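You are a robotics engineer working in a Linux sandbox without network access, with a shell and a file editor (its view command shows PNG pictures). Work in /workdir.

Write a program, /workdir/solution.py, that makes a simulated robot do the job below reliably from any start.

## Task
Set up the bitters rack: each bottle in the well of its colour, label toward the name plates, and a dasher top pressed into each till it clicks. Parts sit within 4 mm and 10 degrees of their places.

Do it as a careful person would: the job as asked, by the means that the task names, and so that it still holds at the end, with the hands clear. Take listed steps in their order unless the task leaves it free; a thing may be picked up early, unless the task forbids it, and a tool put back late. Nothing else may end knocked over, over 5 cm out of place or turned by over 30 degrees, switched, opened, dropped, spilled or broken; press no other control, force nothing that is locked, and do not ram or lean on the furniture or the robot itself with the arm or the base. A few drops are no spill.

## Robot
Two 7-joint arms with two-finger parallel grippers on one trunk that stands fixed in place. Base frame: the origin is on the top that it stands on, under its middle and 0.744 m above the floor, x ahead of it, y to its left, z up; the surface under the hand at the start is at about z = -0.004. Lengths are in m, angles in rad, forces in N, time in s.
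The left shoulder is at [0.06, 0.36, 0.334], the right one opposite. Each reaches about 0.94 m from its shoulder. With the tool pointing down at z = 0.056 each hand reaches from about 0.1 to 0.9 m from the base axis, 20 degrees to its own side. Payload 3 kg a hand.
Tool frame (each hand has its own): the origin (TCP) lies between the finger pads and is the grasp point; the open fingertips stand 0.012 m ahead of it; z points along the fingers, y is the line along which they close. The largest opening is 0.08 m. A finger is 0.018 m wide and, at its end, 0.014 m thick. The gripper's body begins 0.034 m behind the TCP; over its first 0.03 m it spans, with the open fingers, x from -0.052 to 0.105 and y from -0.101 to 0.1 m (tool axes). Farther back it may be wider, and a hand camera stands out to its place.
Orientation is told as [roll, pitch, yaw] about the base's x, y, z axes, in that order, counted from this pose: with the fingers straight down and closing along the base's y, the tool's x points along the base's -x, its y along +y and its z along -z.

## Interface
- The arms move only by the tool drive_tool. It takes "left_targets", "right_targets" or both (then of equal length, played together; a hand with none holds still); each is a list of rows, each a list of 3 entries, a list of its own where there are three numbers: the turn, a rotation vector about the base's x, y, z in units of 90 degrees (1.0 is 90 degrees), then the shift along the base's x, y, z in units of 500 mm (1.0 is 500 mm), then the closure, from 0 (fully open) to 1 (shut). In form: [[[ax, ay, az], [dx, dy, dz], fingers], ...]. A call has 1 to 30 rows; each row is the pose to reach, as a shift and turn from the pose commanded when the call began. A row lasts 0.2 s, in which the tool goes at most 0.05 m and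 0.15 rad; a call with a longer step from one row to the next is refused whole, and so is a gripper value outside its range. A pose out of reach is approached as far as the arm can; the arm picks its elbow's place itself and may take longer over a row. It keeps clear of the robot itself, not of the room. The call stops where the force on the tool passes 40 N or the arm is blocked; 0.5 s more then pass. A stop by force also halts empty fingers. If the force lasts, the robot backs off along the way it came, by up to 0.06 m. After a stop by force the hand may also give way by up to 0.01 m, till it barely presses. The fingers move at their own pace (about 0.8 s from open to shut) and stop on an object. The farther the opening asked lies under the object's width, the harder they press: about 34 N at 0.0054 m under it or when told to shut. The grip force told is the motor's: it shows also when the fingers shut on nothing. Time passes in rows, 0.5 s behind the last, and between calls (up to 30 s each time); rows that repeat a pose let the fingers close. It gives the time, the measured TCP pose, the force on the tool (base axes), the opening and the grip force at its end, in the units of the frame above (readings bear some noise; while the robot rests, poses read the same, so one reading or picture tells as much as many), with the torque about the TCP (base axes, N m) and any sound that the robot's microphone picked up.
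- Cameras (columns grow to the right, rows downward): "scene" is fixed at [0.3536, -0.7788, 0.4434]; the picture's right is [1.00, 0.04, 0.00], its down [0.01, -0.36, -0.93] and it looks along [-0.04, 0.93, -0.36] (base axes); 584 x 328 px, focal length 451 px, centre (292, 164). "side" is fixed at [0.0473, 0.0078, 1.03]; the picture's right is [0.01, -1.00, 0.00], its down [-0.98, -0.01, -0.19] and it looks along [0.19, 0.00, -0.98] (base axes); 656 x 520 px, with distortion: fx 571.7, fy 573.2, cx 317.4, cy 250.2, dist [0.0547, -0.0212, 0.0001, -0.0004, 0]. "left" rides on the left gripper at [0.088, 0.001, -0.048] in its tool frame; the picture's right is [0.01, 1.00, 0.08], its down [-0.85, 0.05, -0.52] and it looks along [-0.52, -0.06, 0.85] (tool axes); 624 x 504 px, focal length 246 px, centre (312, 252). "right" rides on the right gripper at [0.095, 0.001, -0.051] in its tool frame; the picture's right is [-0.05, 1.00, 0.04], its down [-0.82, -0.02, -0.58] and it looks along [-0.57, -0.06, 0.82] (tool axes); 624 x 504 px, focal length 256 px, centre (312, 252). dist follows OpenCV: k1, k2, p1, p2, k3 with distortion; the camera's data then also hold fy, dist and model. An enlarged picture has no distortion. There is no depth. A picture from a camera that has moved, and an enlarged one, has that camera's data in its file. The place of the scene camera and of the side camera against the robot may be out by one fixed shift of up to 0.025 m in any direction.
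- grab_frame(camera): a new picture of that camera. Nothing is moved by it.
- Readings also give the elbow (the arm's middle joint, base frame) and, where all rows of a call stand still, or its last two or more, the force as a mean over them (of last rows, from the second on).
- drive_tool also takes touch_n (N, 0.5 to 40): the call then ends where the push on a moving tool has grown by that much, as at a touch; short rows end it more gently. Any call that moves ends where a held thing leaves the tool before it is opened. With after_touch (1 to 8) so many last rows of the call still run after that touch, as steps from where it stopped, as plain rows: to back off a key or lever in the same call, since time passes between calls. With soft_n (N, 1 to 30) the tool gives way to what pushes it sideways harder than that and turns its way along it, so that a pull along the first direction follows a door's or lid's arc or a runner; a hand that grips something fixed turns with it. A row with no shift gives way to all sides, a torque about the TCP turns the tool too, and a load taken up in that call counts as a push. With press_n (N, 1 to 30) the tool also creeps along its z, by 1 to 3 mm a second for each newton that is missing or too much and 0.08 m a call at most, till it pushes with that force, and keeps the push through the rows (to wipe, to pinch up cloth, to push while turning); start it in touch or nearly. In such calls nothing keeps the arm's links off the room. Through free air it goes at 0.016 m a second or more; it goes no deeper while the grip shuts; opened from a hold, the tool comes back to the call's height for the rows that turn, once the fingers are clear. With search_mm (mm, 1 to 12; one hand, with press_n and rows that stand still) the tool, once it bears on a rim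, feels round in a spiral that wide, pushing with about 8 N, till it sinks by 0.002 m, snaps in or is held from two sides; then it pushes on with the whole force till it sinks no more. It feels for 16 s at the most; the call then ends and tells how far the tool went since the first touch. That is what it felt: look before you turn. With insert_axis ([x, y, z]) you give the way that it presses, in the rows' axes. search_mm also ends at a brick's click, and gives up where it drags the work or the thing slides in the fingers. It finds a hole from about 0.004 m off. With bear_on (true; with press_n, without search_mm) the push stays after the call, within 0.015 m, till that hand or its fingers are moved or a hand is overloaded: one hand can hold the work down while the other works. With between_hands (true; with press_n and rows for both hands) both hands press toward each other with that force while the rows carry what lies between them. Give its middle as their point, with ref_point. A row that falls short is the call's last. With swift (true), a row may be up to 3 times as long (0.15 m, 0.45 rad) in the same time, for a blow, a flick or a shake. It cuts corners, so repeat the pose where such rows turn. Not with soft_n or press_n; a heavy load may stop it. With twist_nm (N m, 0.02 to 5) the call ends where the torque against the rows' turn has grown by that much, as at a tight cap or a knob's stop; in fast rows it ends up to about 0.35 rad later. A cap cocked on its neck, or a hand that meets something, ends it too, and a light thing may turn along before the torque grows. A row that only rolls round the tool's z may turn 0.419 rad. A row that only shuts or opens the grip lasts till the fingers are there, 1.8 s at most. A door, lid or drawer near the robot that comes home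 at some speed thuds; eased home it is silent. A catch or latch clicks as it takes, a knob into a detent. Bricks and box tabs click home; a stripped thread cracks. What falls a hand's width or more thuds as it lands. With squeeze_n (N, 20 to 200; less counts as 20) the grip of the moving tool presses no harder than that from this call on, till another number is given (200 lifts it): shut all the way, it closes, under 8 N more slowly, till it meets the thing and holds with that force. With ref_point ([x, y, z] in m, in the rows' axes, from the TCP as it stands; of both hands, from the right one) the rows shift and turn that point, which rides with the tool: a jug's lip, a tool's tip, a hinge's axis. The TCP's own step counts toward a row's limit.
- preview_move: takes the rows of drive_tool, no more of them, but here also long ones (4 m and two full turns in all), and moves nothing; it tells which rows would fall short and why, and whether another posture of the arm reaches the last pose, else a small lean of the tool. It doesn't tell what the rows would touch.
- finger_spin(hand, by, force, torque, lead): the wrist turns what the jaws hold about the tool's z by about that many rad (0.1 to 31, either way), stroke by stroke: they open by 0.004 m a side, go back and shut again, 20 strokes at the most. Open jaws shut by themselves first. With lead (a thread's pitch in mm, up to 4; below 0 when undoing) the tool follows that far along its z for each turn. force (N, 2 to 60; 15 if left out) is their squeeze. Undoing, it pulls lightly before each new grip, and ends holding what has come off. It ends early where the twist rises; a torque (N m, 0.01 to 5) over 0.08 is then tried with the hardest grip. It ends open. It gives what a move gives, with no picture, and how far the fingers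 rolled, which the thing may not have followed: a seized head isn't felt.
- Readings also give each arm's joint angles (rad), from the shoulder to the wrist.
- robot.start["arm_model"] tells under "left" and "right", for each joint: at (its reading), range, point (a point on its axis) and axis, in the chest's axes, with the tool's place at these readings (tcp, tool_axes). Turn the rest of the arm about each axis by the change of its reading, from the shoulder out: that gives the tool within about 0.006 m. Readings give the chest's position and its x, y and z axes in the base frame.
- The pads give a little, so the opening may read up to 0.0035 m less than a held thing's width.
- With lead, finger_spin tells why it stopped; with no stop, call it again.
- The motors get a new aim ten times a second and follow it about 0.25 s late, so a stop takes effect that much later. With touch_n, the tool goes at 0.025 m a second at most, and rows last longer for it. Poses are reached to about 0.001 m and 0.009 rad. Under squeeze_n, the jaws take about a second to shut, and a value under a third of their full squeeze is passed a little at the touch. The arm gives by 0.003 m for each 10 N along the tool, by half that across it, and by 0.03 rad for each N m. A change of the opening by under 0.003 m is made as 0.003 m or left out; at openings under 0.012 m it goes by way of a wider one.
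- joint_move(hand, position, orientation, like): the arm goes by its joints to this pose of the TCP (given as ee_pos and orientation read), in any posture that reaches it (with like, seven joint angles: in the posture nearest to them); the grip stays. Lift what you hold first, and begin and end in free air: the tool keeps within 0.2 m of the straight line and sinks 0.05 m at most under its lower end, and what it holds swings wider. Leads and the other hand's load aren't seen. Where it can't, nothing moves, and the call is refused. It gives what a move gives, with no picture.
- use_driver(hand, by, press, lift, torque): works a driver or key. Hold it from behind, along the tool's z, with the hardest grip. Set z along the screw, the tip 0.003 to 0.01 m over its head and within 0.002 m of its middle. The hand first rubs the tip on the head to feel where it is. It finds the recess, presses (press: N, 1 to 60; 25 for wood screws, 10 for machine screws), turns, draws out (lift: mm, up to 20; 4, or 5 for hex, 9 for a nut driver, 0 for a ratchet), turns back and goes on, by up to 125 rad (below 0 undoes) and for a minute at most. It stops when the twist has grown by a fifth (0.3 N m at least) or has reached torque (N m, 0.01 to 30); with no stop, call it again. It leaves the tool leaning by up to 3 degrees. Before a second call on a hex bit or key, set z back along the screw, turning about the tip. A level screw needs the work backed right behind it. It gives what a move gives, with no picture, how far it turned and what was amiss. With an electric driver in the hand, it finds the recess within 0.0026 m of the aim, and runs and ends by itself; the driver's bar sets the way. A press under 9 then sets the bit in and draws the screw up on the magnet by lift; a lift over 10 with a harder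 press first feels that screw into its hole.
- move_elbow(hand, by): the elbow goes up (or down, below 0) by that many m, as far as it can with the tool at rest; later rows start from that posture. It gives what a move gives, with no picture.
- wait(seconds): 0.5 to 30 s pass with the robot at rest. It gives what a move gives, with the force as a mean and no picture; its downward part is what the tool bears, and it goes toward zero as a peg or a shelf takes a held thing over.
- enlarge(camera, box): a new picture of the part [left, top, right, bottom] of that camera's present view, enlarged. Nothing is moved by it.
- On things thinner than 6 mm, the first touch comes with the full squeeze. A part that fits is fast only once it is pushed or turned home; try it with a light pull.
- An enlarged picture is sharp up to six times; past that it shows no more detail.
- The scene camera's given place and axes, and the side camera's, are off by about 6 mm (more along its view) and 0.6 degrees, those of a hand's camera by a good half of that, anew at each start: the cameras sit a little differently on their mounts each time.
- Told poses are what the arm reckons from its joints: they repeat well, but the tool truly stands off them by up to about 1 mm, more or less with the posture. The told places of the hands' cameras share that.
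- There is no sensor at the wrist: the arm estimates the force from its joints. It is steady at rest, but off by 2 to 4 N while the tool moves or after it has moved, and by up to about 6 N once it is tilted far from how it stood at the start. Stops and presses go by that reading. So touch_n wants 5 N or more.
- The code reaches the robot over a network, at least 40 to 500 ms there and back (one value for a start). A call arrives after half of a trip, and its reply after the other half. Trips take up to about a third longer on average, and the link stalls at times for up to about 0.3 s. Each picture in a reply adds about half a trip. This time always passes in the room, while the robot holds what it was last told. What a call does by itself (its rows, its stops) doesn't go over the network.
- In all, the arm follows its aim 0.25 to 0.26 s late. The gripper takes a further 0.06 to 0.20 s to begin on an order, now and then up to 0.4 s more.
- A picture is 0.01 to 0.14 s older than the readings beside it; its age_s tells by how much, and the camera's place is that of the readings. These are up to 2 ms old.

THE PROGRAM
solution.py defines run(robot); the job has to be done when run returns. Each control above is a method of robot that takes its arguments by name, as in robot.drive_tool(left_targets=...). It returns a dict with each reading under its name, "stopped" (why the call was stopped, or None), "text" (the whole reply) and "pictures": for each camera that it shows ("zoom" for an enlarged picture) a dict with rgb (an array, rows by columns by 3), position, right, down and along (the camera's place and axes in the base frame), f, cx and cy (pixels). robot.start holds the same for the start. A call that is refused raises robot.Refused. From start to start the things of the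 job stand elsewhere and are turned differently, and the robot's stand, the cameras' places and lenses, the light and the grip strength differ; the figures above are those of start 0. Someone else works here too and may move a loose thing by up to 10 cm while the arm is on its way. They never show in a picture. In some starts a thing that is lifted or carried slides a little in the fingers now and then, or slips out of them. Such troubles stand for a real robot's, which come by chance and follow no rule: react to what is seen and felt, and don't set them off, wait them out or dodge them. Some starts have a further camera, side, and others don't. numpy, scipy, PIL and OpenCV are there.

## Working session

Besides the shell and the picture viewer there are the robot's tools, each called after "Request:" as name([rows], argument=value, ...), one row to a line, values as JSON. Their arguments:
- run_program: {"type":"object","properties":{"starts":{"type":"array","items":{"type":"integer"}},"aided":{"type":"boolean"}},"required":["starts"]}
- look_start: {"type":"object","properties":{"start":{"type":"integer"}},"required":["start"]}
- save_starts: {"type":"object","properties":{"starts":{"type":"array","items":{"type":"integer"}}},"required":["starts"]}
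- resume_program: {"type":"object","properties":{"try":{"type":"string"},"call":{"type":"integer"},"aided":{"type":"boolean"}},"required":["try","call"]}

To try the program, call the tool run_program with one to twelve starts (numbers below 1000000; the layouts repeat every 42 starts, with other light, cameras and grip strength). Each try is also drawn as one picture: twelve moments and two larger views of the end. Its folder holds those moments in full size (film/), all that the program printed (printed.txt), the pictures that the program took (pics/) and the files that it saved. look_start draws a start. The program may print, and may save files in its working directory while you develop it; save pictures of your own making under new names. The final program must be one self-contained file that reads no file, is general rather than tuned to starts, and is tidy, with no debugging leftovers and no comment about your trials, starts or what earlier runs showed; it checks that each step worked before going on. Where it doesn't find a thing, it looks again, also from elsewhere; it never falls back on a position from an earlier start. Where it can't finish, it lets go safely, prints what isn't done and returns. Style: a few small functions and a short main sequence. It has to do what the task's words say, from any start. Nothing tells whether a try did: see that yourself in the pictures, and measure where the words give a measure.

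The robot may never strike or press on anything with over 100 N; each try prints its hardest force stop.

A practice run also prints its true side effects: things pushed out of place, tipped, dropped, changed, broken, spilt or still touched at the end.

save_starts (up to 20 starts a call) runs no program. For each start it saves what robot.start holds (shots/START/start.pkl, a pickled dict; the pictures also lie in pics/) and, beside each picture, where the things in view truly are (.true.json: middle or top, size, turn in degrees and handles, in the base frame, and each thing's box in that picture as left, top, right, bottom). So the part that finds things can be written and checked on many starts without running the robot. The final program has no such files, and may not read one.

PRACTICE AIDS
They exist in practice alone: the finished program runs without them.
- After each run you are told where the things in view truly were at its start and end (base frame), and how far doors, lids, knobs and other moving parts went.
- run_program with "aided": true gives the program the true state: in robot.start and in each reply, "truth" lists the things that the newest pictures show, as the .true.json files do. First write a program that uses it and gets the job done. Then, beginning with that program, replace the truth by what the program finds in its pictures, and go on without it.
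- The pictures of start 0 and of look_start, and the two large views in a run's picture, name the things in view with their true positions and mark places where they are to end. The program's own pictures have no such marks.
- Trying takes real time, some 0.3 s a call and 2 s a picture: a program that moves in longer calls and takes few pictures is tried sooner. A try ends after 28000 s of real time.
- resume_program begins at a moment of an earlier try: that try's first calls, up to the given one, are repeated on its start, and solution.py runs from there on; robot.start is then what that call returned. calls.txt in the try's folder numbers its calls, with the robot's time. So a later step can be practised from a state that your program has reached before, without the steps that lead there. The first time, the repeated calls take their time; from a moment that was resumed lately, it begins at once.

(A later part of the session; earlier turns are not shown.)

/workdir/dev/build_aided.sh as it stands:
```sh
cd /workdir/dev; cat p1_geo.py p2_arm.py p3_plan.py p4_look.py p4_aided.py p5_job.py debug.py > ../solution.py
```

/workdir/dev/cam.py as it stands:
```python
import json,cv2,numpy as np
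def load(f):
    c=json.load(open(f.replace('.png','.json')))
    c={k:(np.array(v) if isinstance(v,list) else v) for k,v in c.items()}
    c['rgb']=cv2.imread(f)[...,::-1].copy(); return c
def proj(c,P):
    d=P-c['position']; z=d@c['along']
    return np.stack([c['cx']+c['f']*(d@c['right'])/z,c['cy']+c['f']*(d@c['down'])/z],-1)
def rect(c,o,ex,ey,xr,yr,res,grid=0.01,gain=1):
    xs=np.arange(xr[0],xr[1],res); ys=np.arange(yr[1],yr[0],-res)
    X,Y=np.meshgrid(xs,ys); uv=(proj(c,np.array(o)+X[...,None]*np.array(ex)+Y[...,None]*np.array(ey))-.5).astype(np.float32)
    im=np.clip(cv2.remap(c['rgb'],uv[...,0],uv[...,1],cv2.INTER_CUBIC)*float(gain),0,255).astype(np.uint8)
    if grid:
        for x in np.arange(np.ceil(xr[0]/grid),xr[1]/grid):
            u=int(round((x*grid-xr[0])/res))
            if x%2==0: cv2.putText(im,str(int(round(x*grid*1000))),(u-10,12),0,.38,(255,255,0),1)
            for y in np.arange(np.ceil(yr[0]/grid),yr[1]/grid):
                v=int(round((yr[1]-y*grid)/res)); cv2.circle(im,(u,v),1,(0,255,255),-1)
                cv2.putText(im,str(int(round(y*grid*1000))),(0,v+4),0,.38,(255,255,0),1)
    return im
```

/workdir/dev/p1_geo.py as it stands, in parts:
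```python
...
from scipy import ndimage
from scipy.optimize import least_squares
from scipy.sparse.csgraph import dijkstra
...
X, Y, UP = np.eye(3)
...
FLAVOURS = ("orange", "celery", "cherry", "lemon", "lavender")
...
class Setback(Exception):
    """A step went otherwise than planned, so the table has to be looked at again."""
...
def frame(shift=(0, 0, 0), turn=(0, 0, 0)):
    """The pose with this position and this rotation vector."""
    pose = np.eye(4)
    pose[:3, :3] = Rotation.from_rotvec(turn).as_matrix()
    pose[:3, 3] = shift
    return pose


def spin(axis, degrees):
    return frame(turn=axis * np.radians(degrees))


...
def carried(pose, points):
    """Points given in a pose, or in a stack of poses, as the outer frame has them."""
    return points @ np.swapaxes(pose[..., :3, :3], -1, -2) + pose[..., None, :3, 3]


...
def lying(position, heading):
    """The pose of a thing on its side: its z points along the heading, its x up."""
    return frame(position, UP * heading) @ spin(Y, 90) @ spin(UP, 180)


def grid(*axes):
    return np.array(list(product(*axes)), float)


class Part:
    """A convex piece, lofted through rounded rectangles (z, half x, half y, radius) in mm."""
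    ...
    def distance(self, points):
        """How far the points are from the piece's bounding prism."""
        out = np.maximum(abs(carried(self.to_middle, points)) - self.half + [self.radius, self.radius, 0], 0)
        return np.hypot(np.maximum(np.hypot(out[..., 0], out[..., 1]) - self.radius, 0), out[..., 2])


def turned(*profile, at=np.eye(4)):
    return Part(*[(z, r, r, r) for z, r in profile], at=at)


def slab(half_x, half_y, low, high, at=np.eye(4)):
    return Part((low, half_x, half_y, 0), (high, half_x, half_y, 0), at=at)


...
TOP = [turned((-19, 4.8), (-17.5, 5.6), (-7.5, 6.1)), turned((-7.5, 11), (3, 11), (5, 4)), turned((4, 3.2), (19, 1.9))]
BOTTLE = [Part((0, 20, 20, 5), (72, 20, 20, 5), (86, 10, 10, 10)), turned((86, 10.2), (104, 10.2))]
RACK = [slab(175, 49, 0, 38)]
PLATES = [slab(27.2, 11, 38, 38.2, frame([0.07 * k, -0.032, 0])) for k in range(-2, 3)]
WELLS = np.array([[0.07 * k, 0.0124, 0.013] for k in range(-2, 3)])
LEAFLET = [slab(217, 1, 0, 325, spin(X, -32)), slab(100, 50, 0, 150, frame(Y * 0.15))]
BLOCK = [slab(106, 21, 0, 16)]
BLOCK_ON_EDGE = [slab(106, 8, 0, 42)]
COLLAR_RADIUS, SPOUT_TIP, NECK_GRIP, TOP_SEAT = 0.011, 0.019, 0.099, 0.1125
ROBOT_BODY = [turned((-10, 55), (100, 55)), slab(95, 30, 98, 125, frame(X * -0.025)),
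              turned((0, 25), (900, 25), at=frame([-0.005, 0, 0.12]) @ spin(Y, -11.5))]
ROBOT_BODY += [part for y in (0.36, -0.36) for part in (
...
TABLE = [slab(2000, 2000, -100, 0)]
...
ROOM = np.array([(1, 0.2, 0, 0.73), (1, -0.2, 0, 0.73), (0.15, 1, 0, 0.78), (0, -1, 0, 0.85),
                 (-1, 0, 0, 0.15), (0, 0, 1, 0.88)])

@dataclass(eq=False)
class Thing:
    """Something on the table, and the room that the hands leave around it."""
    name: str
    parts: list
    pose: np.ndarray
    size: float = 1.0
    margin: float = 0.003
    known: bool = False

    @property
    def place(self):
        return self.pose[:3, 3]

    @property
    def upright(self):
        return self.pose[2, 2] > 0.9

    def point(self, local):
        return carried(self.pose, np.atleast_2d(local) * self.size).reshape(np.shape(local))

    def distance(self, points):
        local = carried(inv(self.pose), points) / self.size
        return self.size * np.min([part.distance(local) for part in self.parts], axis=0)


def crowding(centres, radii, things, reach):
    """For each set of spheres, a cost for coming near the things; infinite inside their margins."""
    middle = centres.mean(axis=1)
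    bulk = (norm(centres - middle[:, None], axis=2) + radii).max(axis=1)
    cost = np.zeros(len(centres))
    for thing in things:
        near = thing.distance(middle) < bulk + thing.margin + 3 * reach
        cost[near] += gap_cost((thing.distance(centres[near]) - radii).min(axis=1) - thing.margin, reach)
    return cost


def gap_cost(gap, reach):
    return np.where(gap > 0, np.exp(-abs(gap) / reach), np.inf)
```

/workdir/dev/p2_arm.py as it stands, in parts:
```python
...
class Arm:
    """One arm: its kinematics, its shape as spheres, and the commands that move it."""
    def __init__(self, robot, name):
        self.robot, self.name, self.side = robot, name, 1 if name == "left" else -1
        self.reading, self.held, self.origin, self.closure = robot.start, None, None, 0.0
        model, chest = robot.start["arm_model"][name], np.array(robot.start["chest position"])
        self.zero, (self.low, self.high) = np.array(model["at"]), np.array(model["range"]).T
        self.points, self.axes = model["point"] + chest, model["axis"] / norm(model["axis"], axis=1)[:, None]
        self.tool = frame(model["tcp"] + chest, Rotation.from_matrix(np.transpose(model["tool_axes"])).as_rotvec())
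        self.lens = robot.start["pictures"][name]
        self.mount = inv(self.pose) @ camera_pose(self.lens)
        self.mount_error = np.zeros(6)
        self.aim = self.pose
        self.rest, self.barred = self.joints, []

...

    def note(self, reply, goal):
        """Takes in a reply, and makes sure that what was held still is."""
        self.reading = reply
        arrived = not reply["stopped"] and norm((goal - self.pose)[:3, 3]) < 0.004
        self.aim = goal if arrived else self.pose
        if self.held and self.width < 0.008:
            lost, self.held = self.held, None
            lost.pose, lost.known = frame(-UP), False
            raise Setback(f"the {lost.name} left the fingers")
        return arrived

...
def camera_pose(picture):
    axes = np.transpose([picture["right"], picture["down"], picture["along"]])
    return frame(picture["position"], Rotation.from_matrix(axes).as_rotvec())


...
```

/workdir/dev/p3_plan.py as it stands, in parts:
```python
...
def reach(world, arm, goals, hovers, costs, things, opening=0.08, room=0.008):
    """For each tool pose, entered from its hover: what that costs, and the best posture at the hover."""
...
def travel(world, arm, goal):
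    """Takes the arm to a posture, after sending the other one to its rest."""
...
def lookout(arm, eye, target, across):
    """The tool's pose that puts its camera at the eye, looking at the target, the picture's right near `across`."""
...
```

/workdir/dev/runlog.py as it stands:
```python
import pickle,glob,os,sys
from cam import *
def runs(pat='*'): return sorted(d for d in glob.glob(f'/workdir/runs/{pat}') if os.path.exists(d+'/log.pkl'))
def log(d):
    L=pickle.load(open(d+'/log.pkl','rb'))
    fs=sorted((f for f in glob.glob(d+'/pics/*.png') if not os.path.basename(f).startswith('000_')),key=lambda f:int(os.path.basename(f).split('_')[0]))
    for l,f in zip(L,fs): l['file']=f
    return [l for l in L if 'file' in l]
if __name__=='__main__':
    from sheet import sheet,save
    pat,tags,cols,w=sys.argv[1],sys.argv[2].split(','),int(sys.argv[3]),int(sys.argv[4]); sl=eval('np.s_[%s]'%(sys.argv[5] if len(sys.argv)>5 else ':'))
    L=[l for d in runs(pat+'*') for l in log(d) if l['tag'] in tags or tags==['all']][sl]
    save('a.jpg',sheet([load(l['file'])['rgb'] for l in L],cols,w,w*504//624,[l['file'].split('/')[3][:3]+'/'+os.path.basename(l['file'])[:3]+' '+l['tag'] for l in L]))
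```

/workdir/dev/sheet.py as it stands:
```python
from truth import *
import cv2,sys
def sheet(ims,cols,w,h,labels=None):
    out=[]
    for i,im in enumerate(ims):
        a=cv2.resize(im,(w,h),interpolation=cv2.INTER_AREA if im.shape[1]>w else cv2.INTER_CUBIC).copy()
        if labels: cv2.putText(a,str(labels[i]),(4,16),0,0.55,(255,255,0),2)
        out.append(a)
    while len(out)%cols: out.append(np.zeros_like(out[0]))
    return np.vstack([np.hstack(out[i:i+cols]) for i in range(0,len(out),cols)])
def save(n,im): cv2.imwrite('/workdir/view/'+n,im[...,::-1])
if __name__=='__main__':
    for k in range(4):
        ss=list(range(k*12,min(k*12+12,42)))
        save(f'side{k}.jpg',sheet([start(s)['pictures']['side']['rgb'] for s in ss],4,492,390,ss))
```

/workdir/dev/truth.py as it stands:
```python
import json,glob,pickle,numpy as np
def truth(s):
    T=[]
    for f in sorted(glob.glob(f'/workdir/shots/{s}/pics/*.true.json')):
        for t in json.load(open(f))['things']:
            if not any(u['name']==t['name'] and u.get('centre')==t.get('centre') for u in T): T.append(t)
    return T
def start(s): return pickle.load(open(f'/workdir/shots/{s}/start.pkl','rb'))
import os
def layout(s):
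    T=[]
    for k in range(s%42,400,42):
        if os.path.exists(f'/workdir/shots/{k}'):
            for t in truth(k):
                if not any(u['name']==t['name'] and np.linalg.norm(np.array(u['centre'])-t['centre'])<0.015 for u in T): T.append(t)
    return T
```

View /workdir/view/a.jpg

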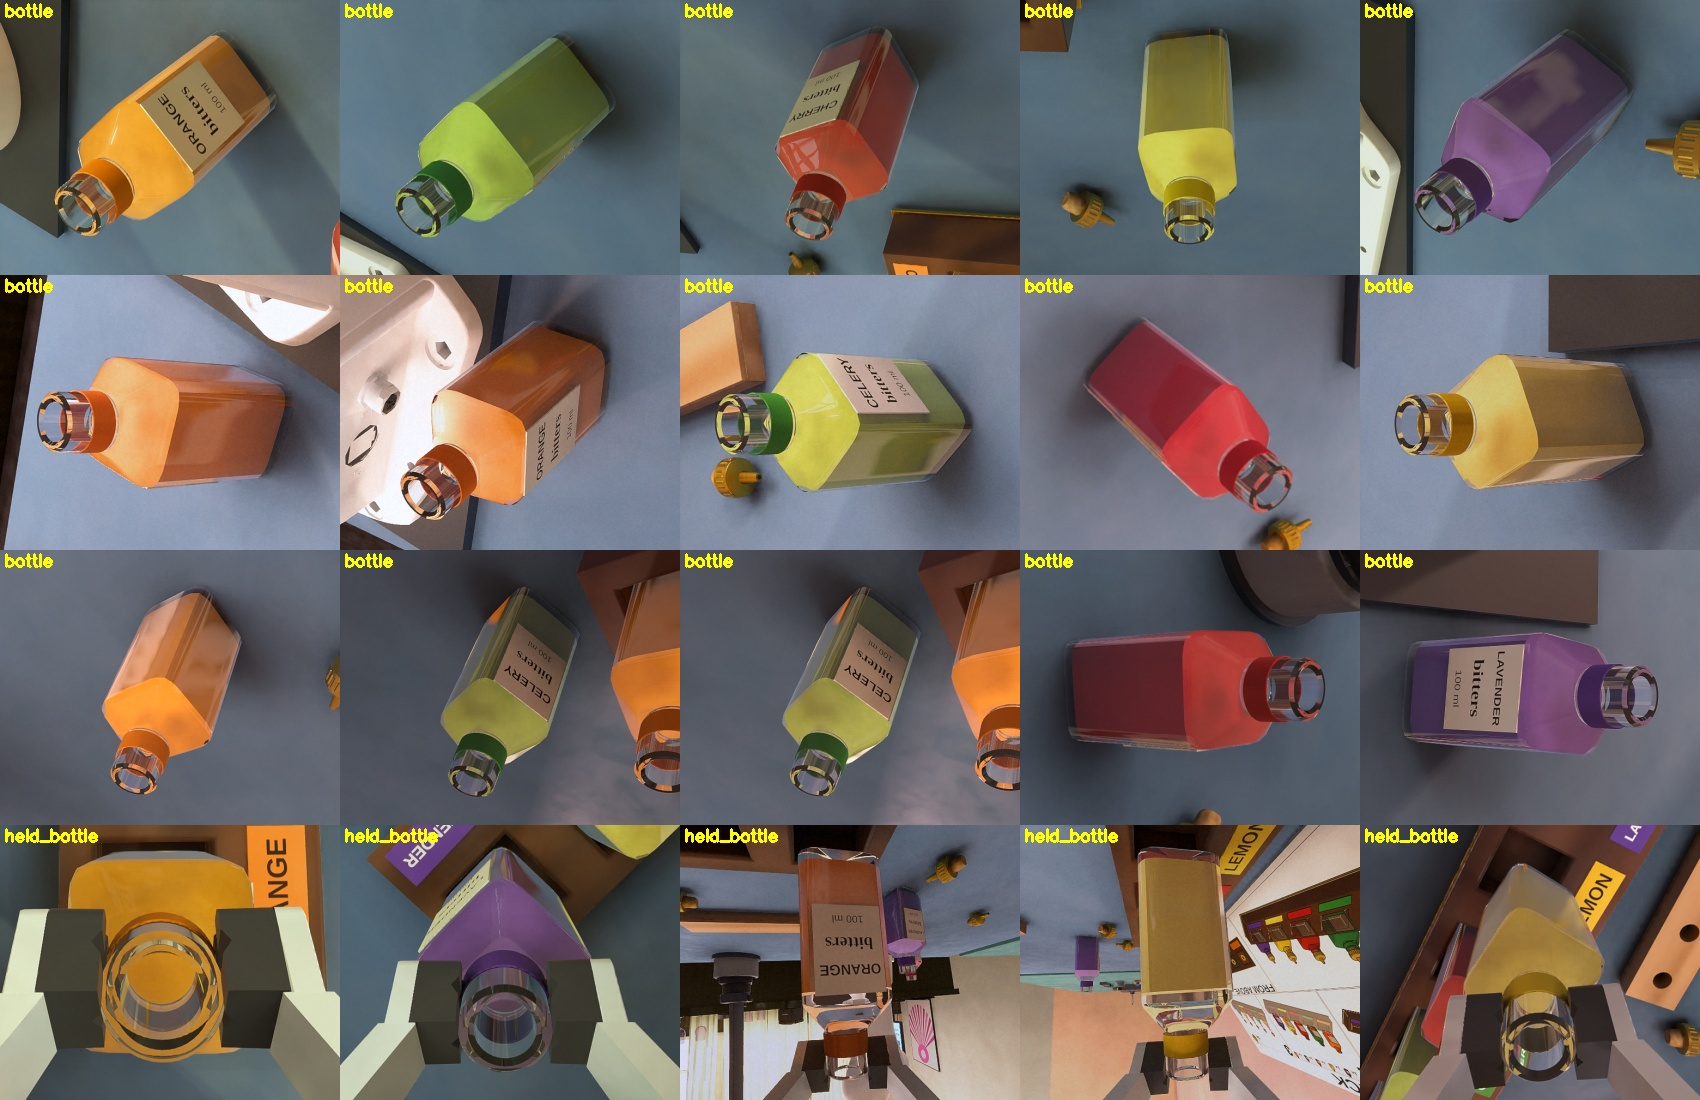

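```bash
cd /workdir/dev; cat > p4_look.py <<'E'
# ---------------------------------------------------------------- pictures

def tones(rgb):
    """Colours as a point in the colour wheel and the logarithm of their brightness."""
    rgb = np.float32(rgb) + 8
    bright = rgb.max(axis=-1, keepdims=True)
    return np.concatenate([rgb / bright @ np.float32([[1, 0], [-0.5, 0.866], [-0.5, -0.866]]), np.log(bright)], -1)


def unlike(seen, colour):
    """How far the tones are from the colour, which may be somewhat paler or deeper."""
    hue = tones(colour)[:2]
    depth = np.clip(seen[..., :2] @ hue / (hue @ hue), 0.85, 1.3)
    return norm(seen[..., :2] - depth[..., None] * hue, axis=-1)


class View:
    """A picture from a hand's camera."""

    def __init__(self, arm, picture):
        self.arm, self.told, self.rgb = arm, camera_pose(picture), picture["rgb"]
        self.focal, self.centre = picture["f"], np.array([picture["cx"], picture["cy"]]) - 0.5
        self.tones = tones(cv2.GaussianBlur(np.float32(self.rgb), (0, 0), 0.6))
        self.hand = arm.hand_thing()

    def local(self, points):
        return carried(inv(self.told @ frame(*self.arm.mount_error)), points)

    def project(self, points):
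        local = self.local(points)
        return self.centre + self.focal * local[..., :2] / np.maximum(local[..., 2:], 1e-3)

    def sample(self, pixels):
        """The tones at rows of pixels; not a number where they are hidden or outside the picture."""
        return cv2.remap(self.tones, np.float32(pixels), None, cv2.INTER_LINEAR, borderValue=(np.nan,) * 3)

    def hide(self, things, border=0.002):
        for thing in things:
            for part in thing.parts:
                points = thing.point(part.points + border * np.sign(part.points - part.points.mean(axis=0)))
                pixels = self.project(points[self.local(points)[:, 2] > 0.01])
                if len(pixels):
                    cv2.fillConvexPoly(self.tones, cv2.convexHull(np.int32(pixels.round())), (np.nan,) * 3)
        return self


def wide_view(arm):
    return View(arm, arm.robot.grab_frame(camera=arm.name)["pictures"][arm.name])


def close_view(arm, points, border=12):
    """An enlarged picture of the part of the view that holds the points."""
    lens, size = arm.lens, np.array(arm.lens["rgb"].shape[1::-1])
    local = carried(inv(arm.pose @ arm.mount @ frame(*arm.mount_error)), points)
    pixels = [lens["cx"], lens["cy"]] + lens["f"] * local[:, :2] / np.maximum(local[:, 2:], 1e-3)
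    half = size * np.clip(((np.ptp(pixels, axis=0) / 2 + border) / size).max(), 1 / 12, 0.49)
    middle = np.clip((pixels.min(axis=0) + pixels.max(axis=0)) / 2, half, size - half)
    box = np.r_[middle - half, middle + half].astype(int).tolist()
    return View(arm, arm.robot.enlarge(camera=arm.name, box=box)["pictures"]["zoom"])


def view_of(world, arm, thing):
    """A close view of the thing, with all that may stand in front of it hidden."""
    view = close_view(arm, thing.extent())
    eye = view.told[None, :3, 3]
    nearer = [other for other in world.things() if other.looks and other is not world.rack and other is not thing
              and (thing is world.rack or other.distance(eye) < thing.distance(eye))]
    return view.hide([view.hand] + [arm.load() if other is arm.held else other for other in nearer])


def aim_camera(world, arms, thing, target, eyes, costs=0.0, heading=None):
    """Takes a camera to the best of the eyes from which nothing hides the target; returns its arm."""
    sights = target + (eyes - target)[:, None] * np.linspace(0.1, 0.9, 20)[:, None]
    costs = costs + np.minimum(4 * crowding(sights, 0.0, world.obstacles(but=thing), 0.015), 6)
    costs += 30 * np.maximum(0.16 - eyes[:, 0], 0)
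    turns, choices = np.arange(0, 360, 30), []
    costs = costs[:, None] + (0 * turns if heading is None else 6 - 6 * np.cos(np.radians(turns - heading)))
    for arm in arms:
        goals = np.array([lookout(arm, eye, target, spin(UP, turn)[:3, 1]) for eye in eyes for turn in turns])
        totals, postures = reach(world, arm, goals, goals, costs.ravel(), world.obstacles(), room=0.03)
        choices.append((totals.min(), arm, postures[totals.argmin()]))
    cost, arm, posture = min(choices, key=lambda choice: choice[0])
    if np.isinf(cost):
        raise Setback(f"no camera gets near the {thing.name}")
    travel(world, arm, posture)
    return arm


def dome(target, distance, azimuths, leans):
    """Points at a distance above a target, at these azimuths and leans from the vertical, in degrees."""
    return np.array([target + distance * (spin(UP, azimuth) @ spin(Y, lean))[:3, 2]
                     for azimuth, lean in product(azimuths, leans)])


# ---------------------------------------------------------------- fitting outlines

def outline(view, thing, part):
    """Points spread evenly along the part's outline, in the thing's frame, and the outline's normals in the picture."""
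    pixels = view.project(thing.point(part.points))
    corners = cv2.convexHull(np.float32(pixels), returnPoints=False)[:, 0]
    corners = np.r_[corners, corners[0]]
    lengths = np.r_[0, np.cumsum(norm(np.diff(part.points[corners], axis=0), axis=1))]
    share, side = np.modf(np.interp(np.arange(0, lengths[-1] - 1e-6, lengths[-1] ** 0.5 / 130), lengths, range(len(lengths))))
    first, second = corners[side.astype(int)], corners[side.astype(int) + 1]
    normals = (pixels[second] - pixels[first]) @ [[0, -1], [1, 0]]
    points = part.points[first] + share[:, None] * (part.points[second] - part.points[first])
    return points, normals / norm(normals, axis=1, keepdims=True)


def find_edges(view, thing, span):
    """For the outline's points in sight: they, their normals, the pixels near by where the colour ends, and how sharply."""
    found = []
    for part, colour, shine in thing.looks:
        points, normals = outline(view, thing, part)
        reach_px = np.maximum(span * view.focal / view.local(thing.point(points))[:, 2:], 2.0)
        lines = view.project(thing.point(points))[:, None] + (reach_px * normals)[:, None] * np.linspace(-1.3, 1.3, 53)[:, None]
        seen = view.sample(lines)
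        step = ndimage.correlate1d(unlike(seen, colour) - shine * seen[..., 2], np.sin(np.arange(-6, 7) * np.pi / 7) / 4.4)
        best = 6 + np.nan_to_num(step * np.hanning(73)[10:-10] ** 0.5)[:, 6:-6].argmax(axis=1)
        keep = np.flatnonzero(np.isfinite(step[:, 26]))
        found.append((points[keep], normals[keep], lines[keep, best[keep]], np.nan_to_num(step[keep, best[keep]])))
    points, normals, pixels, steps = map(np.concatenate, zip(*found))
    return points, normals, pixels, np.clip((steps - 0.02) / 0.1, 0, 1)


def misses(view, thing, points, normals, pixels, _):
    """How far the outline's points are from their edges, in m."""
    places = thing.point(points)
    return ((view.project(places) - pixels) * normals).sum(axis=1) * view.local(places)[:, 2] / view.focal


def agreement(view, thing):
    """The share of the thing's outline that the picture bears out; not a number if too little is in sight."""
    edges = find_edges(view, thing, 0.0025)
    return np.mean(edges[3] * (abs(misses(view, thing, *edges)) < 0.001)) if len(edges[3]) > 25 else np.nan


def settle(views, thing, adjust, count, spans):
    """Finds the `count` numbers, each of about unit size, with which `adjust` lays the outline on the pictures' edges."""
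    def residuals(trial):
        adjust(trial)
        off = np.concatenate([misses(view, thing, *found) for view, found in zip(views, edges)]) / (0.3 * span)
        return np.r_[np.concatenate([found[3] for found in edges]) * np.sign(off) * np.log1p(off ** 2) ** 0.5, trial]

    values = np.zeros(count)
    for span in spans:
        edges = [find_edges(view, thing, span) for view in views]
        values = least_squares(residuals, values, method="lm", ftol=1e-3).x
        adjust(values)


def fit(view, thing, spread=ON_TABLE, axes=None, spans=(0.008, 0.005, 0.003, 0.002)):
    """A copy of the thing, shifted and turned by about the spread in those axes to match the picture."""
    def adjust(values):
        moved.pose = axes @ frame(*(values * spread).reshape(2, 3)) @ inv(axes) @ thing.pose

    moved, axes = replace(thing), frame(thing.place) if axes is None else axes
    settle([view], moved, adjust, 6, spans)
    return moved


def best_fit(view, thing, poses, **options):
    """Gives the thing the best pose that a fit from one of the poses finds; returns how well that agrees."""
    fits = [fit(view, replace(thing, pose=pose), **options) for pose in poses]
    scores = [agreement(view, each) for each in fits]
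    best = np.nan_to_num(scores).argmax()
    if scores[best] > CONVINCING:
        thing.pose = fits[best].pose
    return scores[best]


def calibrate(world, views):
    """Finds how the cameras sit on their brackets, together with the rack's pose and size."""
    def adjust(values):
        for arm, error in zip(world.arms, values[:12].reshape(2, 2, 3)):
            arm.mount_error = error * [[0.004], [0.006]]
        rack.pose, rack.size = start @ frame(values[12:15] * 0.01, UP * values[15] * 0.05), size + 0.04 * values[16]

    rack, start, size = world.rack, world.rack.pose, world.rack.size
    settle(views, rack, adjust, 17, (0.012, 0.009, 0.006, 0.004, 0.003, 0.003))


def label_ink(view, bottle):
    """For each of the bottle's four faces, the share of dark print on pale paper; not a number if it is out of sight."""
    patch, shares = grid(np.arange(-32, 32) / 2000, [-0.02], np.arange(68, 136) / 2000), []
    for turn in range(0, 360, 90):
        face = replace(bottle, pose=bottle.pose @ spin(UP, turn))
        seen = view.sample(view.project(face.point(patch)).reshape(64, -1, 2))
        bright = np.nan_to_num(seen[..., 2], nan=9)
        ink = (ndimage.grey_closing(bright, 7) - bright > 0.25) & (unlike(seen, PAPER) < 0.25)
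        sight = view.told[:3, 3] - face.point(patch.mean(axis=0))
        faced = -face.pose[:3, 1] @ sight > 0.3 * norm(sight) and np.isfinite(seen).mean() > 0.8
        shares.append(ink.mean() if faced else np.nan)
    return np.array(shares)


E
cat > p4_see.py <<'E'
# ---------------------------------------------------------------- searching the table

LOOKOUTS = (((0.2, 0.12, 0.42), (0.12, 0.08, 0)), ((0.44, 0.15, 0.46), (0.42, 0.1, 0)), ((0.32, 0.5, 0.52), (0.3, 0.3, 0)))
CELL = 0.004
CELLS = np.stack(np.meshgrid(np.arange(-0.2, 0.9, CELL), np.arange(-0.8, 0.8, CELL), 0, indexing="ij"), -1)[:, :, 0]
WITHIN_REACH = (CELLS @ ROOM[:, :3].T < ROOM[:, 3] - 0.04).all(axis=2)


def balance(view):
    """Takes the light's colour and strength out of a wide view, going by the table, and hides the robot in it."""
    view.hide([view.hand, ROBOT], 0.006)
    pixels = view.project(CELLS[WITHIN_REACH][::7])
    columns, rows = np.int32(pixels[np.isfinite(view.sample(pixels[None])[0, :, 0])]).T
    gain = np.divide(TABLE_TOP, np.median(view.rgb[rows, columns], axis=0))
    view.tones = tones(cv2.GaussianBlur(view.rgb * gain, (0, 0), 0.6))
    return view.hide([view.hand, ROBOT], 0.006)


def likeness(seen, colour, tolerance=0.14):
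    """From 1 where the tones are those of the colour, in light or shade, down to 0."""
    shade = np.maximum(abs(seen[..., 2] - tones(colour)[2]) - 0.35, 0)
    return np.nan_to_num(np.exp(-(unlike(seen, colour) / tolerance) ** 2 - (shade / 0.35) ** 2))


def evidence(world, views, height, *colours):
    """For each cell, the views that show one of the colours at that height, less those that show bare table there."""
    total = 0
    for view in views:
        seen = view.sample(view.project(CELLS + UP * (world.height + height * world.size)))
        bare = likeness(seen, TABLE_TOP, 0.1)
        total = total + (np.max([likeness(seen, colour) for colour in colours], axis=0) - 0.7 * bare if colours else bare)
    return total


def best_match(world, clues, turns=(0,), allowed=WITHIN_REACH):
    """The score and pose that best lay each clue's points (x, y) on its map."""
    best = (-np.inf, None)
    for turn in turns:
        score = 0
        for chart, points in clues:
            shifts = np.int32((points * world.size @ spin(UP, turn)[:2, :2].T / CELL).round())
            score = score + sum(np.roll(chart, -shift, (0, 1)) for shift in shifts) / len(shifts)
        cell = np.unravel_index(np.where(allowed, score, -np.inf).argmax(), allowed.shape)
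        if score[cell] > best[0]:
            best = score[cell], frame(CELLS[cell] + UP * world.height) @ spin(UP, turn)
    return best


def find_rack(world, views):
    """The rack, and the flavours of its name plates from end to end."""
    plates = np.array([part.points.mean(axis=0) + grid((-0.018, 0, 0.018), (-0.006, 0.006), [0]) for part in PLATES])
    clues = [(evidence(world, views, 0.038, *INKS.values()), plates.reshape(-1, 3)[:, :2]),
             (evidence(world, views, 0.038, DARK_WOOD), grid(np.linspace(-0.165, 0.165, 10), (-0.012, 0.04)))]
    score, pose = best_match(world, clues, range(0, 360, 3))
    if score < 1.5:
        raise Setback("the rack is not in sight")
    seen = np.array([view.sample(view.project(carried(pose, plates * world.size))) for view in views])
    order = linear_sum_assignment(np.transpose([-likeness(seen, INKS[key], 0.25).sum(axis=(0, 2)) for key in FLAVOURS]))[1]
    flavours = [FLAVOURS[k] for k in order]
    looks = [(part, INKS[flavour], 0.3) for part, flavour in zip(PLATES, flavours)]
    SC['rack'] = score
    return Thing("rack", RACK, pose, world.size, looks=looks), flavours


def find_leaflet(world, views):
    across = np.linspace(-0.2, 0.2, 9)
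    clues = [(evidence(world, views, height, PAPER), grid(across, [height * 0.625])) for height in (0.007, 0.12, 0.25)]
    clues += [(evidence(world, views, 0), grid(across, [-0.01])), (evidence(world, views, 0.03), grid((-0.235, 0.235), [0.02]))]
    score, pose = best_match(world, clues, range(-140, -39, 2), CELLS[..., 0] > 0.3)
    SC['leaflet'] = score
    return Thing("leaflet", LEAFLET, pose, 1.03, 0.012)


def find_block(world, views):
    along, bare, options = np.linspace(-0.097, 0.097, 12), evidence(world, views, 0), []
    for shape, height, half in ((BLOCK, 0.016, 0.015), (BLOCK_ON_EDGE, 0.042, 0.004)):
        clues = [(evidence(world, views, height, PALE_WOOD), grid(along, (-half, half))),
                 (0.3 * bare, grid(along[::2], (-0.05, 0.05)))]
        options.append((*best_match(world, clues, range(0, 180, 3)), shape))
    score, pose, shape = max(options, key=lambda option: option[0])
    SC['block'] = [option[0] for option in options]
    return Thing("block", shape, pose, world.size, 0.005)


def find_bottle(world, views, flavour):
    """The bottle of that flavour, standing or lying on the table; or None."""
    charts = [evidence(world, views, height, LIQUIDS[flavour]) for height in (0.025, 0.05, 0.072)]
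    core = grid((-0.01, 0, 0.01), (-0.01, 0, 0.01))
    score, pose = best_match(world, [(chart / 3, core) for chart in charts])
    fallen, middle = best_match(world, [(charts[0], core * [3.2, 1])], range(0, 180, 15))
    SC[flavour] = [score, fallen]
    if fallen > 1.3 * score:
        score, pose = fallen, middle @ lying(np.array([-0.04, 0, 0.02]) * world.size, 0)
    return bottle_at(flavour, pose, world.size) if score > 0.5 else None


def find_tops(world, views):
    """Small brass things with bare table around them."""
    ring = 0.03 * np.array([spin(UP, turn)[:2, 0] for turn in range(0, 360, 45)])
    brass = evidence(world, views, COLLAR_RADIUS, BRASS)
    clues = [(brass, grid((-0.004, 0, 0.004), (-0.004, 0, 0.004))), (-2 * np.maximum(brass, 0), ring)]
    tops, allowed = [], WITHIN_REACH.copy()
    SC['tops'] = []
    while len(tops) < 8:
        score, pose = best_match(world, clues, allowed=allowed)
        SC['tops'].append(score)
        if score < 0.4:
            break
        tops.append(top_at(lying(pose[:3, 3] + UP * COLLAR_RADIUS * world.size, 0), world.size))
        allowed &= norm(CELLS - pose[:3, 3], axis=2) > 0.028
    return tops


def chart_table(world, views):
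    """Finds all things roughly in the wide views, hiding each as it is found."""
    def explained(thing):
        for view in views:
            view.hide([thing], 0.005)
        return thing

    for view in views:
        balance(view)
    rack, flavours = find_rack(world, views)
    if not world.rack or not world.rack.same_place(rack):
        world.rack, world.flavours = rack, flavours
    explained(world.rack)
    world.fixtures = [explained(find_leaflet(world, views)), explained(find_block(world, views))]
    for flavour in sorted(FLAVOURS, key=lambda key: (key not in world.racked, key == "orange")):
        bottle = bottle_at(flavour, world.well(flavour), world.size) if flavour in world.racked else find_bottle(world, views, flavour)
        world.bottles.pop(flavour, None)
        if bottle:
            world.bottles[flavour] = explained(bottle)
    world.tops = {flavour: explained(top_at(world.seat(flavour), world.size)) for flavour in world.tops}
    world.loose_tops = find_tops(world, views)


SC = {}
E
python3 - <<'E'
def sub(f,a,b):
    s=open(f).read(); assert s.count(a)==1,(f,a,s.count(a)); open(f,'w').write(s.replace(a,b))
open('ed.py','w').write('''def sub(f,a,b,n=1):
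    s=open(f).read(); assert s.count(a)==n,(f,a,s.count(a)); open(f,'w').write(s.replace(a,b))
def swap(f,name,new):
    """replace a top-level def/class"""
    import re
    s=open(f).read(); m=re.search(r'^(def|class) '+name+r'\\b.*?(?=^\\n\\n\\S|\\Z)',s,re.S|re.M); assert m,name
    tail=s[m.end():]; open(f,'w').write(s[:m.start()]+(new.strip('\\n')+'\\n'+(tail or '\\n\\n') if new else tail[2:]))
''')
sub('p1_geo.py','import least_squares','import least_squares, linear_sum_assignment')
sub('p1_geo.py','turned((0, 25), (900, 25), at','turned(*[(z, 25) for z in range(0, 901, 100)], at')
sub('p1_geo.py','''

@dataclass(eq=False)''','''
# Rough colours, as red, green and blue.
TABLE_TOP, PAPER, DARK_WOOD, PALE_WOOD, BRASS = (78, 88, 100), (200, 190, 172), (98, 64, 42), (205, 155, 105), (135, 95, 38)
LIQUIDS = dict(zip(FLAVOURS, ((195, 120, 55), (130, 155, 70), (170, 58, 58), (175, 160, 60), (110, 70, 135))))
INKS = dict(zip(FLAVOURS, ((215, 120, 35), (75, 155, 80), (200, 65, 58), (205, 180, 40), (120, 72, 165))))
LIQUID = Part((4, 19, 19, 4), (72, 19.5, 19.5, 5), (86, 10, 10, 10))
SHOULDER = Part((72, 19.5, 19.5, 5), (86, 10, 10, 10))
BAND = turned((86, 10.5), (95, 10.5))


@dataclass(eq=False)''')
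sub('p1_geo.py','''    known: bool = False
''','''    looks: list = ()
    known: bool = False
''')
sub('p1_geo.py','''        return self.size * np.min([part.distance(local) for part in self.parts], axis=0)
''','''        return self.size * np.min([part.distance(local) for part in self.parts], axis=0)

    def extent(self):
        return self.point(np.vstack([part.points for part in self.parts]))

    def same_place(self, other):
        return norm(self.extent() - other.extent(), axis=1).max() < 0.015


ROBOT = Thing("robot", ROBOT_BODY, np.eye(4), margin=0.008)


def bottle_at(flavour, pose, size):
    looks = [(LIQUID, LIQUIDS[flavour], 0), (SHOULDER, LIQUIDS[flavour], 0.4), (BAND, INKS[flavour], 0)]
    return Thing(f"{flavour} bottle", BOTTLE, pose, size, looks=looks)


def top_at(pose, size):
    return Thing("top", TOP, pose, size, looks=[(part, BRASS, 0) for part in TOP])
''')
sub('p2_arm.py','np.zeros(6)','np.zeros((2, 3))')
sub('p2_arm.py','''    def note(self''','''    def hand_thing(self):
        """The part of the hand that its own camera sees."""
        parts = [slab(22, 104, -60, -34)]
        for side in (-1, 1):
            parts += [slab(9, 7.5, -8, 12, frame(Y * side * (self.width / 2 + 0.0075))),
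                      slab(11, 13, -36, -6, frame(Y * side * (self.width / 2 + 0.016)))]
        return Thing("hand", parts, self.pose)

    def load(self):
        """The held thing where it now is; its own pose is kept in the tool's frame."""
        return replace(self.held, pose=self.pose @ self.held.pose)

    def note(self''')
s=open('p2_arm.py').read()
s=s[:s.index('@dataclass\nclass World')]+'''@dataclass
class World:
    """What is known of the table. Bottles are kept by flavour, and so are the tops that stand in them."""
    arms: list
    fixtures: list
    rack: Thing = None
    flavours: list = FLAVOURS
    bottles: dict = field(default_factory=dict)
    tops: dict = field(default_factory=dict)
    loose_tops: list = field(default_factory=list)
    racked: set = field(default_factory=set)
    clicked: set = field(default_factory=set)

    @property
    def height(self):
        return self.rack.place[2] if self.rack else 0.0

    @property
    def size(self):
        return self.rack.size if self.rack else 1.0

    @property
    def untopped(self):
        return [flavour for flavour in self.flavours if flavour not in self.tops]

    def well(self, flavour):
        """Where that bottle is to stand."""
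        return self.rack.pose @ frame(WELLS[self.flavours.index(flavour)] * self.size)

    def seat(self, flavour):
        """Where a top stands in that bottle."""
        return self.bottles[flavour].pose @ frame(UP * TOP_SEAT * self.size)

    def things(self):
        things = self.rack, *self.fixtures, *self.bottles.values(), *self.tops.values(), *self.loose_tops
        return [thing for thing in things if thing]

    def obstacles(self, but=None):
        skipped = [but] + [arm.held for arm in self.arms]
        table = Thing("table", TABLE, frame(UP * self.height), margin=0.001)
        return [thing for thing in self.things() if thing not in skipped] + [ROBOT, table]


'''
open('p2_arm.py','w').write(s)
sub('p4_look.py','''fitting outlines

''','''fitting outlines

ON_TABLE = np.array([0.01, 0.01, 0, 0, 0, 0.5])
IN_HAND = np.array([0.002, 0.001, 0.002, 0.06, 0.06, 0.06])
CONVINCING = 0.3


''')
E
cat > lib.py <<'E'
import sys,time,os
for f in ('p1_geo','p2_arm','p3_plan','p4_look','p4_see','p5_job'): exec(compile(open(f'/workdir/dev/{f}.py').read(),f'/workdir/dev/{f}.py','exec'))
from truth import layout,start
from runlog import log,runs,load
from sheet import sheet,save
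np.set_printoptions(precision=2,suppress=True,linewidth=200)
def blank(s=0):
    class R: pass
    R.start=start(s); return World([Arm(R,'left'),Arm(R,'right')],[])
def mkview(w,l):
    a=w.arms[l['arm']=='right']; a.reading=l['reading']; return View(a,load(l['file']))
def yaw(t): return np.degrees(np.arctan2(*t.pose[1::-1,0 if t.upright else 2]))
def centre(t): return t.point(UP*(.052 if t.parts is BOTTLE else 0)+Y*(.1 if t.parts is LEAFLET else 0))
def err(t,T,mod=360):
    c=[u for u in T if t.name.split()[0] in u['name']]
    if not c: return np.full(3,np.nan)
    u=min(c,key=lambda u:norm(u['centre']-centre(t))); return np.r_[(centre(t)-u['centre'])[:2]*1000,(yaw(t)-u['yaw']+mod/2)%mod-mod/2]
def draw(view,things,edges=True):
    im=view.rgb.copy(); im[np.isnan(view.tones[...,0])]//=2
    for t in things:
        for p in [k[0] for k in t.looks] or t.parts[:1]:
            cv2.polylines(im,[np.int32(cv2.convexHull(np.float32(view.project(t.point(p.points))))*8)],True,(0,255,255),1,cv2.LINE_AA,3)
        if edges and t.looks:
            e=find_edges(view,t,.0025)
            for p,k in zip(e[2],e[3]): cv2.circle(im,tuple(np.int32(p.round()).tolist()),2,(255,255,255) if k>.5 else (0,0,0),-1)
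    return im
E
cat > e1.py <<'E'
from lib import *
ims=[]
for r in runs(sys.argv[1]+'*'):
    L=log(r); w=blank(); S=[l for l in L if l['tag']=='survey'][:6]; V=[mkview(w,l) for l in S]; T=sum((l['truth'] for l in S),[])
    t0=time.time(); chart_table(w,V); t1=time.time(); print(r[-11:],w.flavours==list(FLAVOURS),err(w.rack,T))
    C=[mkview(w,l) for l in L if l['tag']=='calib']
    for v in V: balance(v)
    for v in V+C: v.hide([v.hand,*w.bottles.values()],.006)
    calibrate(w,V+C); u=[u for u in T if 'rack' in u['name']][0]
    print('  cal',len(C),err(w.rack,T),'z %.1f'%((w.height-u['foot_top_z'][0])*1000),'s %.4f'%(w.size/u['size'][0]*.35),[(a.mount_error*1000).ravel().round(1) for a in w.arms],'%.1f %.1f s'%(t1-t0,time.time()-t1),np.array([agreement(v,w.rack) for v in V+C]))
    if C: ims.append(draw(C[0],[w.rack]))
    chart_table(w,V); print('  ',{k:np.round(np.float64(v),1).tolist() for k,v in SC.items()}); print('  ',[(t.name[:3],err(t,T,180)[:3 if t in w.fixtures else 2].round(0).tolist()) for t in w.things()[1:]])
    ims.append(draw(V[1],w.things(),False))
save('a.jpg',sheet(ims[:8],4,420,339))
E
OMP_NUM_THREADS=1 python3 e1.py 0
```

```text
/009_start0 True [-3. -2.  1.]
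  cal 6 [-0.84  0.66 -0.35] z 1.1 s 0.9918 [array([-3.8, -0.6, -3. ,  1.7,  8.5, -4.1]), array([ 2. , -1.1, -0.6, -0.9, -1.8,  4.1])] 2.8 0.8 s [0.67 0.63 0.27 0.64 0.59 0.3  0.91 0.83 0.92 0.98 0.89 0.96]
   {'rack': 8.1, 'leaflet': 15.9, 'block': [7.7, 6.5], 'celery': [2.9, 1.5], 'cherry': [3.7, 2.2], 'lemon': [2.8, 1.8], 'lavender': [2.5, 1.1], 'orange': [5.0, 3.9], 'tops': [5.2, 4.9, 4.9, 4.7, 4.0, 0.1]}
   [('lea', [-0.0, -6.0, 1.0]), ('blo', [0.0, 6.0, 0.0]), ('cel', [-7.0, 4.0]), ('che', [4.0, 6.0]), ('lem', [-1.0, -8.0]), ('lav', [-8.0, 1.0]), ('ora', [-8.0, 1.0]), ('top', [-1.0, -2.0]), ('top', [-2.0, -2.0]), ('top', [1.0, 2.0]), ('top', [-3.0, -3.0]), ('top', [1.0, 0.0])]
/012_start0 True [-3. -2.  1.]
  cal 3 [-1.29  1.26 -0.16] z 0.9 s 0.9932 [array([-1.6, -0.1, -2.1,  3.9,  4.4, -3.9]), array([ 2.8, -1.3, -1.1, -1.3, -3.1,  0.3])] 2.8 0.6 s [0.66 0.61 0.3  0.65 0.53 0.3  0.88 0.86 0.91]
   {'rack': 8.2, 'leaflet': 15.1, 'block': [7.7, 6.5], 'celery': [3.0, 1.6], 'cherry': [3.7, 2.1], 'lemon': [2.8, 1.9], 'lavender': [2.5, 1.1], 'orange': [5.3, 4.0], 'tops': [5.2, 4.9, 4.8, 4.7, 4.0, 0.5, 0.1]}
   [('lea', [-0.0, -6.0, 1.0]), ('blo', [0.0, 2.0, 0.0]), ('cel', [-7.0, 4.0]), ('che', [4.0, 2.0]), ('lem', [-9.0, 0.0]), ('lav', [-8.0, 1.0]), ('ora', [-8.0, 5.0]), ('top', [-1.0, -2.0]), ('top', [-2.0, -2.0]), ('top', [1.0, 2.0]), ('top', [-3.0, -3.0]), ('top', [1.0, 0.0]), ('top', [134.0, 134.0])]
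/012_start1 True [-3. -5.  2.]
  cal 2 [ 1.54 -0.39  0.31] z 0.7 s 0.9925 [array([2. , 2.7, 1.7, 3.8, 0.3, 2.9]), array([ 5.3,  2.9,  4.1,  2.9, -5. ,  1.7])] 2.8 0.6 s [0.85 0.81 0.67 0.57 0.45 0.18 0.93 0.86]
   {'rack': 7.1, 'leaflet': 10.3, 'block': [6.4, 5.6], 'celery': [2.5, 1.3], 'cherry': [3.4, 2.9], 'lemon': [3.2, 2.1], 'lavender': [3.0, 1.5], 'orange': [5.1, 4.7], 'tops': [4.5, 4.4, 4.4, 4.1, 3.5, 0.3]}
   [('lea', [6.0, -1.0, -1.0]), ('blo', [-1.0, -4.0, 2.0]), ('cel', [-3.0, -3.0]), ('che', [2.0, -7.0]), ('lem', [-3.0, 3.0]), ('lav', [-3.0, -3.0]), ('ora', [1.0, -8.0]), ('top', [-1.0, -2.0]), ('top', [1.0, -2.0]), ('top', [-3.0, 1.0]), ('top', [-1.0, -2.0]), ('top', [5.0, -4.0])]
/012_start2 True [-2.  0. -1.]
  cal 2 [1.3  1.12 0.39] z -0.2 s 0.9936 [array([ 3.3,  1.9, -6.3,  4.9,  7.2,  1.8]), array([-0. ,  1.9, -0.3, -0.5,  3.1,  0.8])] 2.8 0.6 s [0.92 0.51 0.35  nan 0.36 0.13 0.93 0.97]
   {'rack': 6.3, 'leaflet': 11.5, 'block': [7.4, 6.8], 'celery': [3.2, 1.6], 'cherry': [3.4, 1.8], 'lemon': [3.8, 2.2], 'lavender': [3.8, 1.8], 'orange': [1.5, 0.9], 'tops': [5.4, 4.9, 4.5, 4.0, 3.8, 0.1]}
   [('lea', [4.0, 11.0, -1.0]), ('blo', [2.0, -1.0, 0.0]), ('cel', [-6.0, 3.0]), ('che', [-3.0, -1.0]), ('lem', [0.0, 0.0]), ('lav', [-6.0, 5.0]), ('ora', [-3.0, 4.0]), ('top', [3.0, 1.0]), ('top', [4.0, -4.0]), ('top', [-4.0, -1.0]), ('top', [2.0, 2.0]), ('top', [5.0, 0.0])]
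/012_start3 True [ 1. -1.  0.]
  cal 2 [ 0.67 -0.23 -0.17] z 0.1 s 0.9933 [array([ 1.6, -1.1, -1.5, -2.1, -1.6, -4.7]), array([ 0.1,  0.2,  1. ,  2.5, -1. , -1.7])] 2.7 0.5 s [0.69 0.7  0.49 0.91 0.55 0.32 0.99 0.95]
   {'rack': 6.7, 'leaflet': 13.5, 'block': [7.2, 6.1], 'celery': [1.8, 0.7], 'cherry': [4.7, 1.8], 'lemon': [3.1, 2.0], 'lavender': [3.2, 2.1], 'orange': [4.7, 2.7], 'tops': [5.4, 5.0, 5.0, 4.4, 4.0, 0.3]}
   [('lea', [2.0, -5.0, 0.0]), ('blo', [1.0, 1.0, -2.0]), ('cel', [-5.0, 5.0]), ('che', [-6.0, -1.0]), ('lem', [-1.0, 2.0]), ('lav', [7.0, 5.0]), ('ora', [-6.0, -1.0]), ('top', [-3.0, 0.0]), ('top', [0.0, 1.0]), ('top', [1.0, 0.0]), ('top', [1.0, 0.0]), ('top', [-2.0, 0.0])]
```

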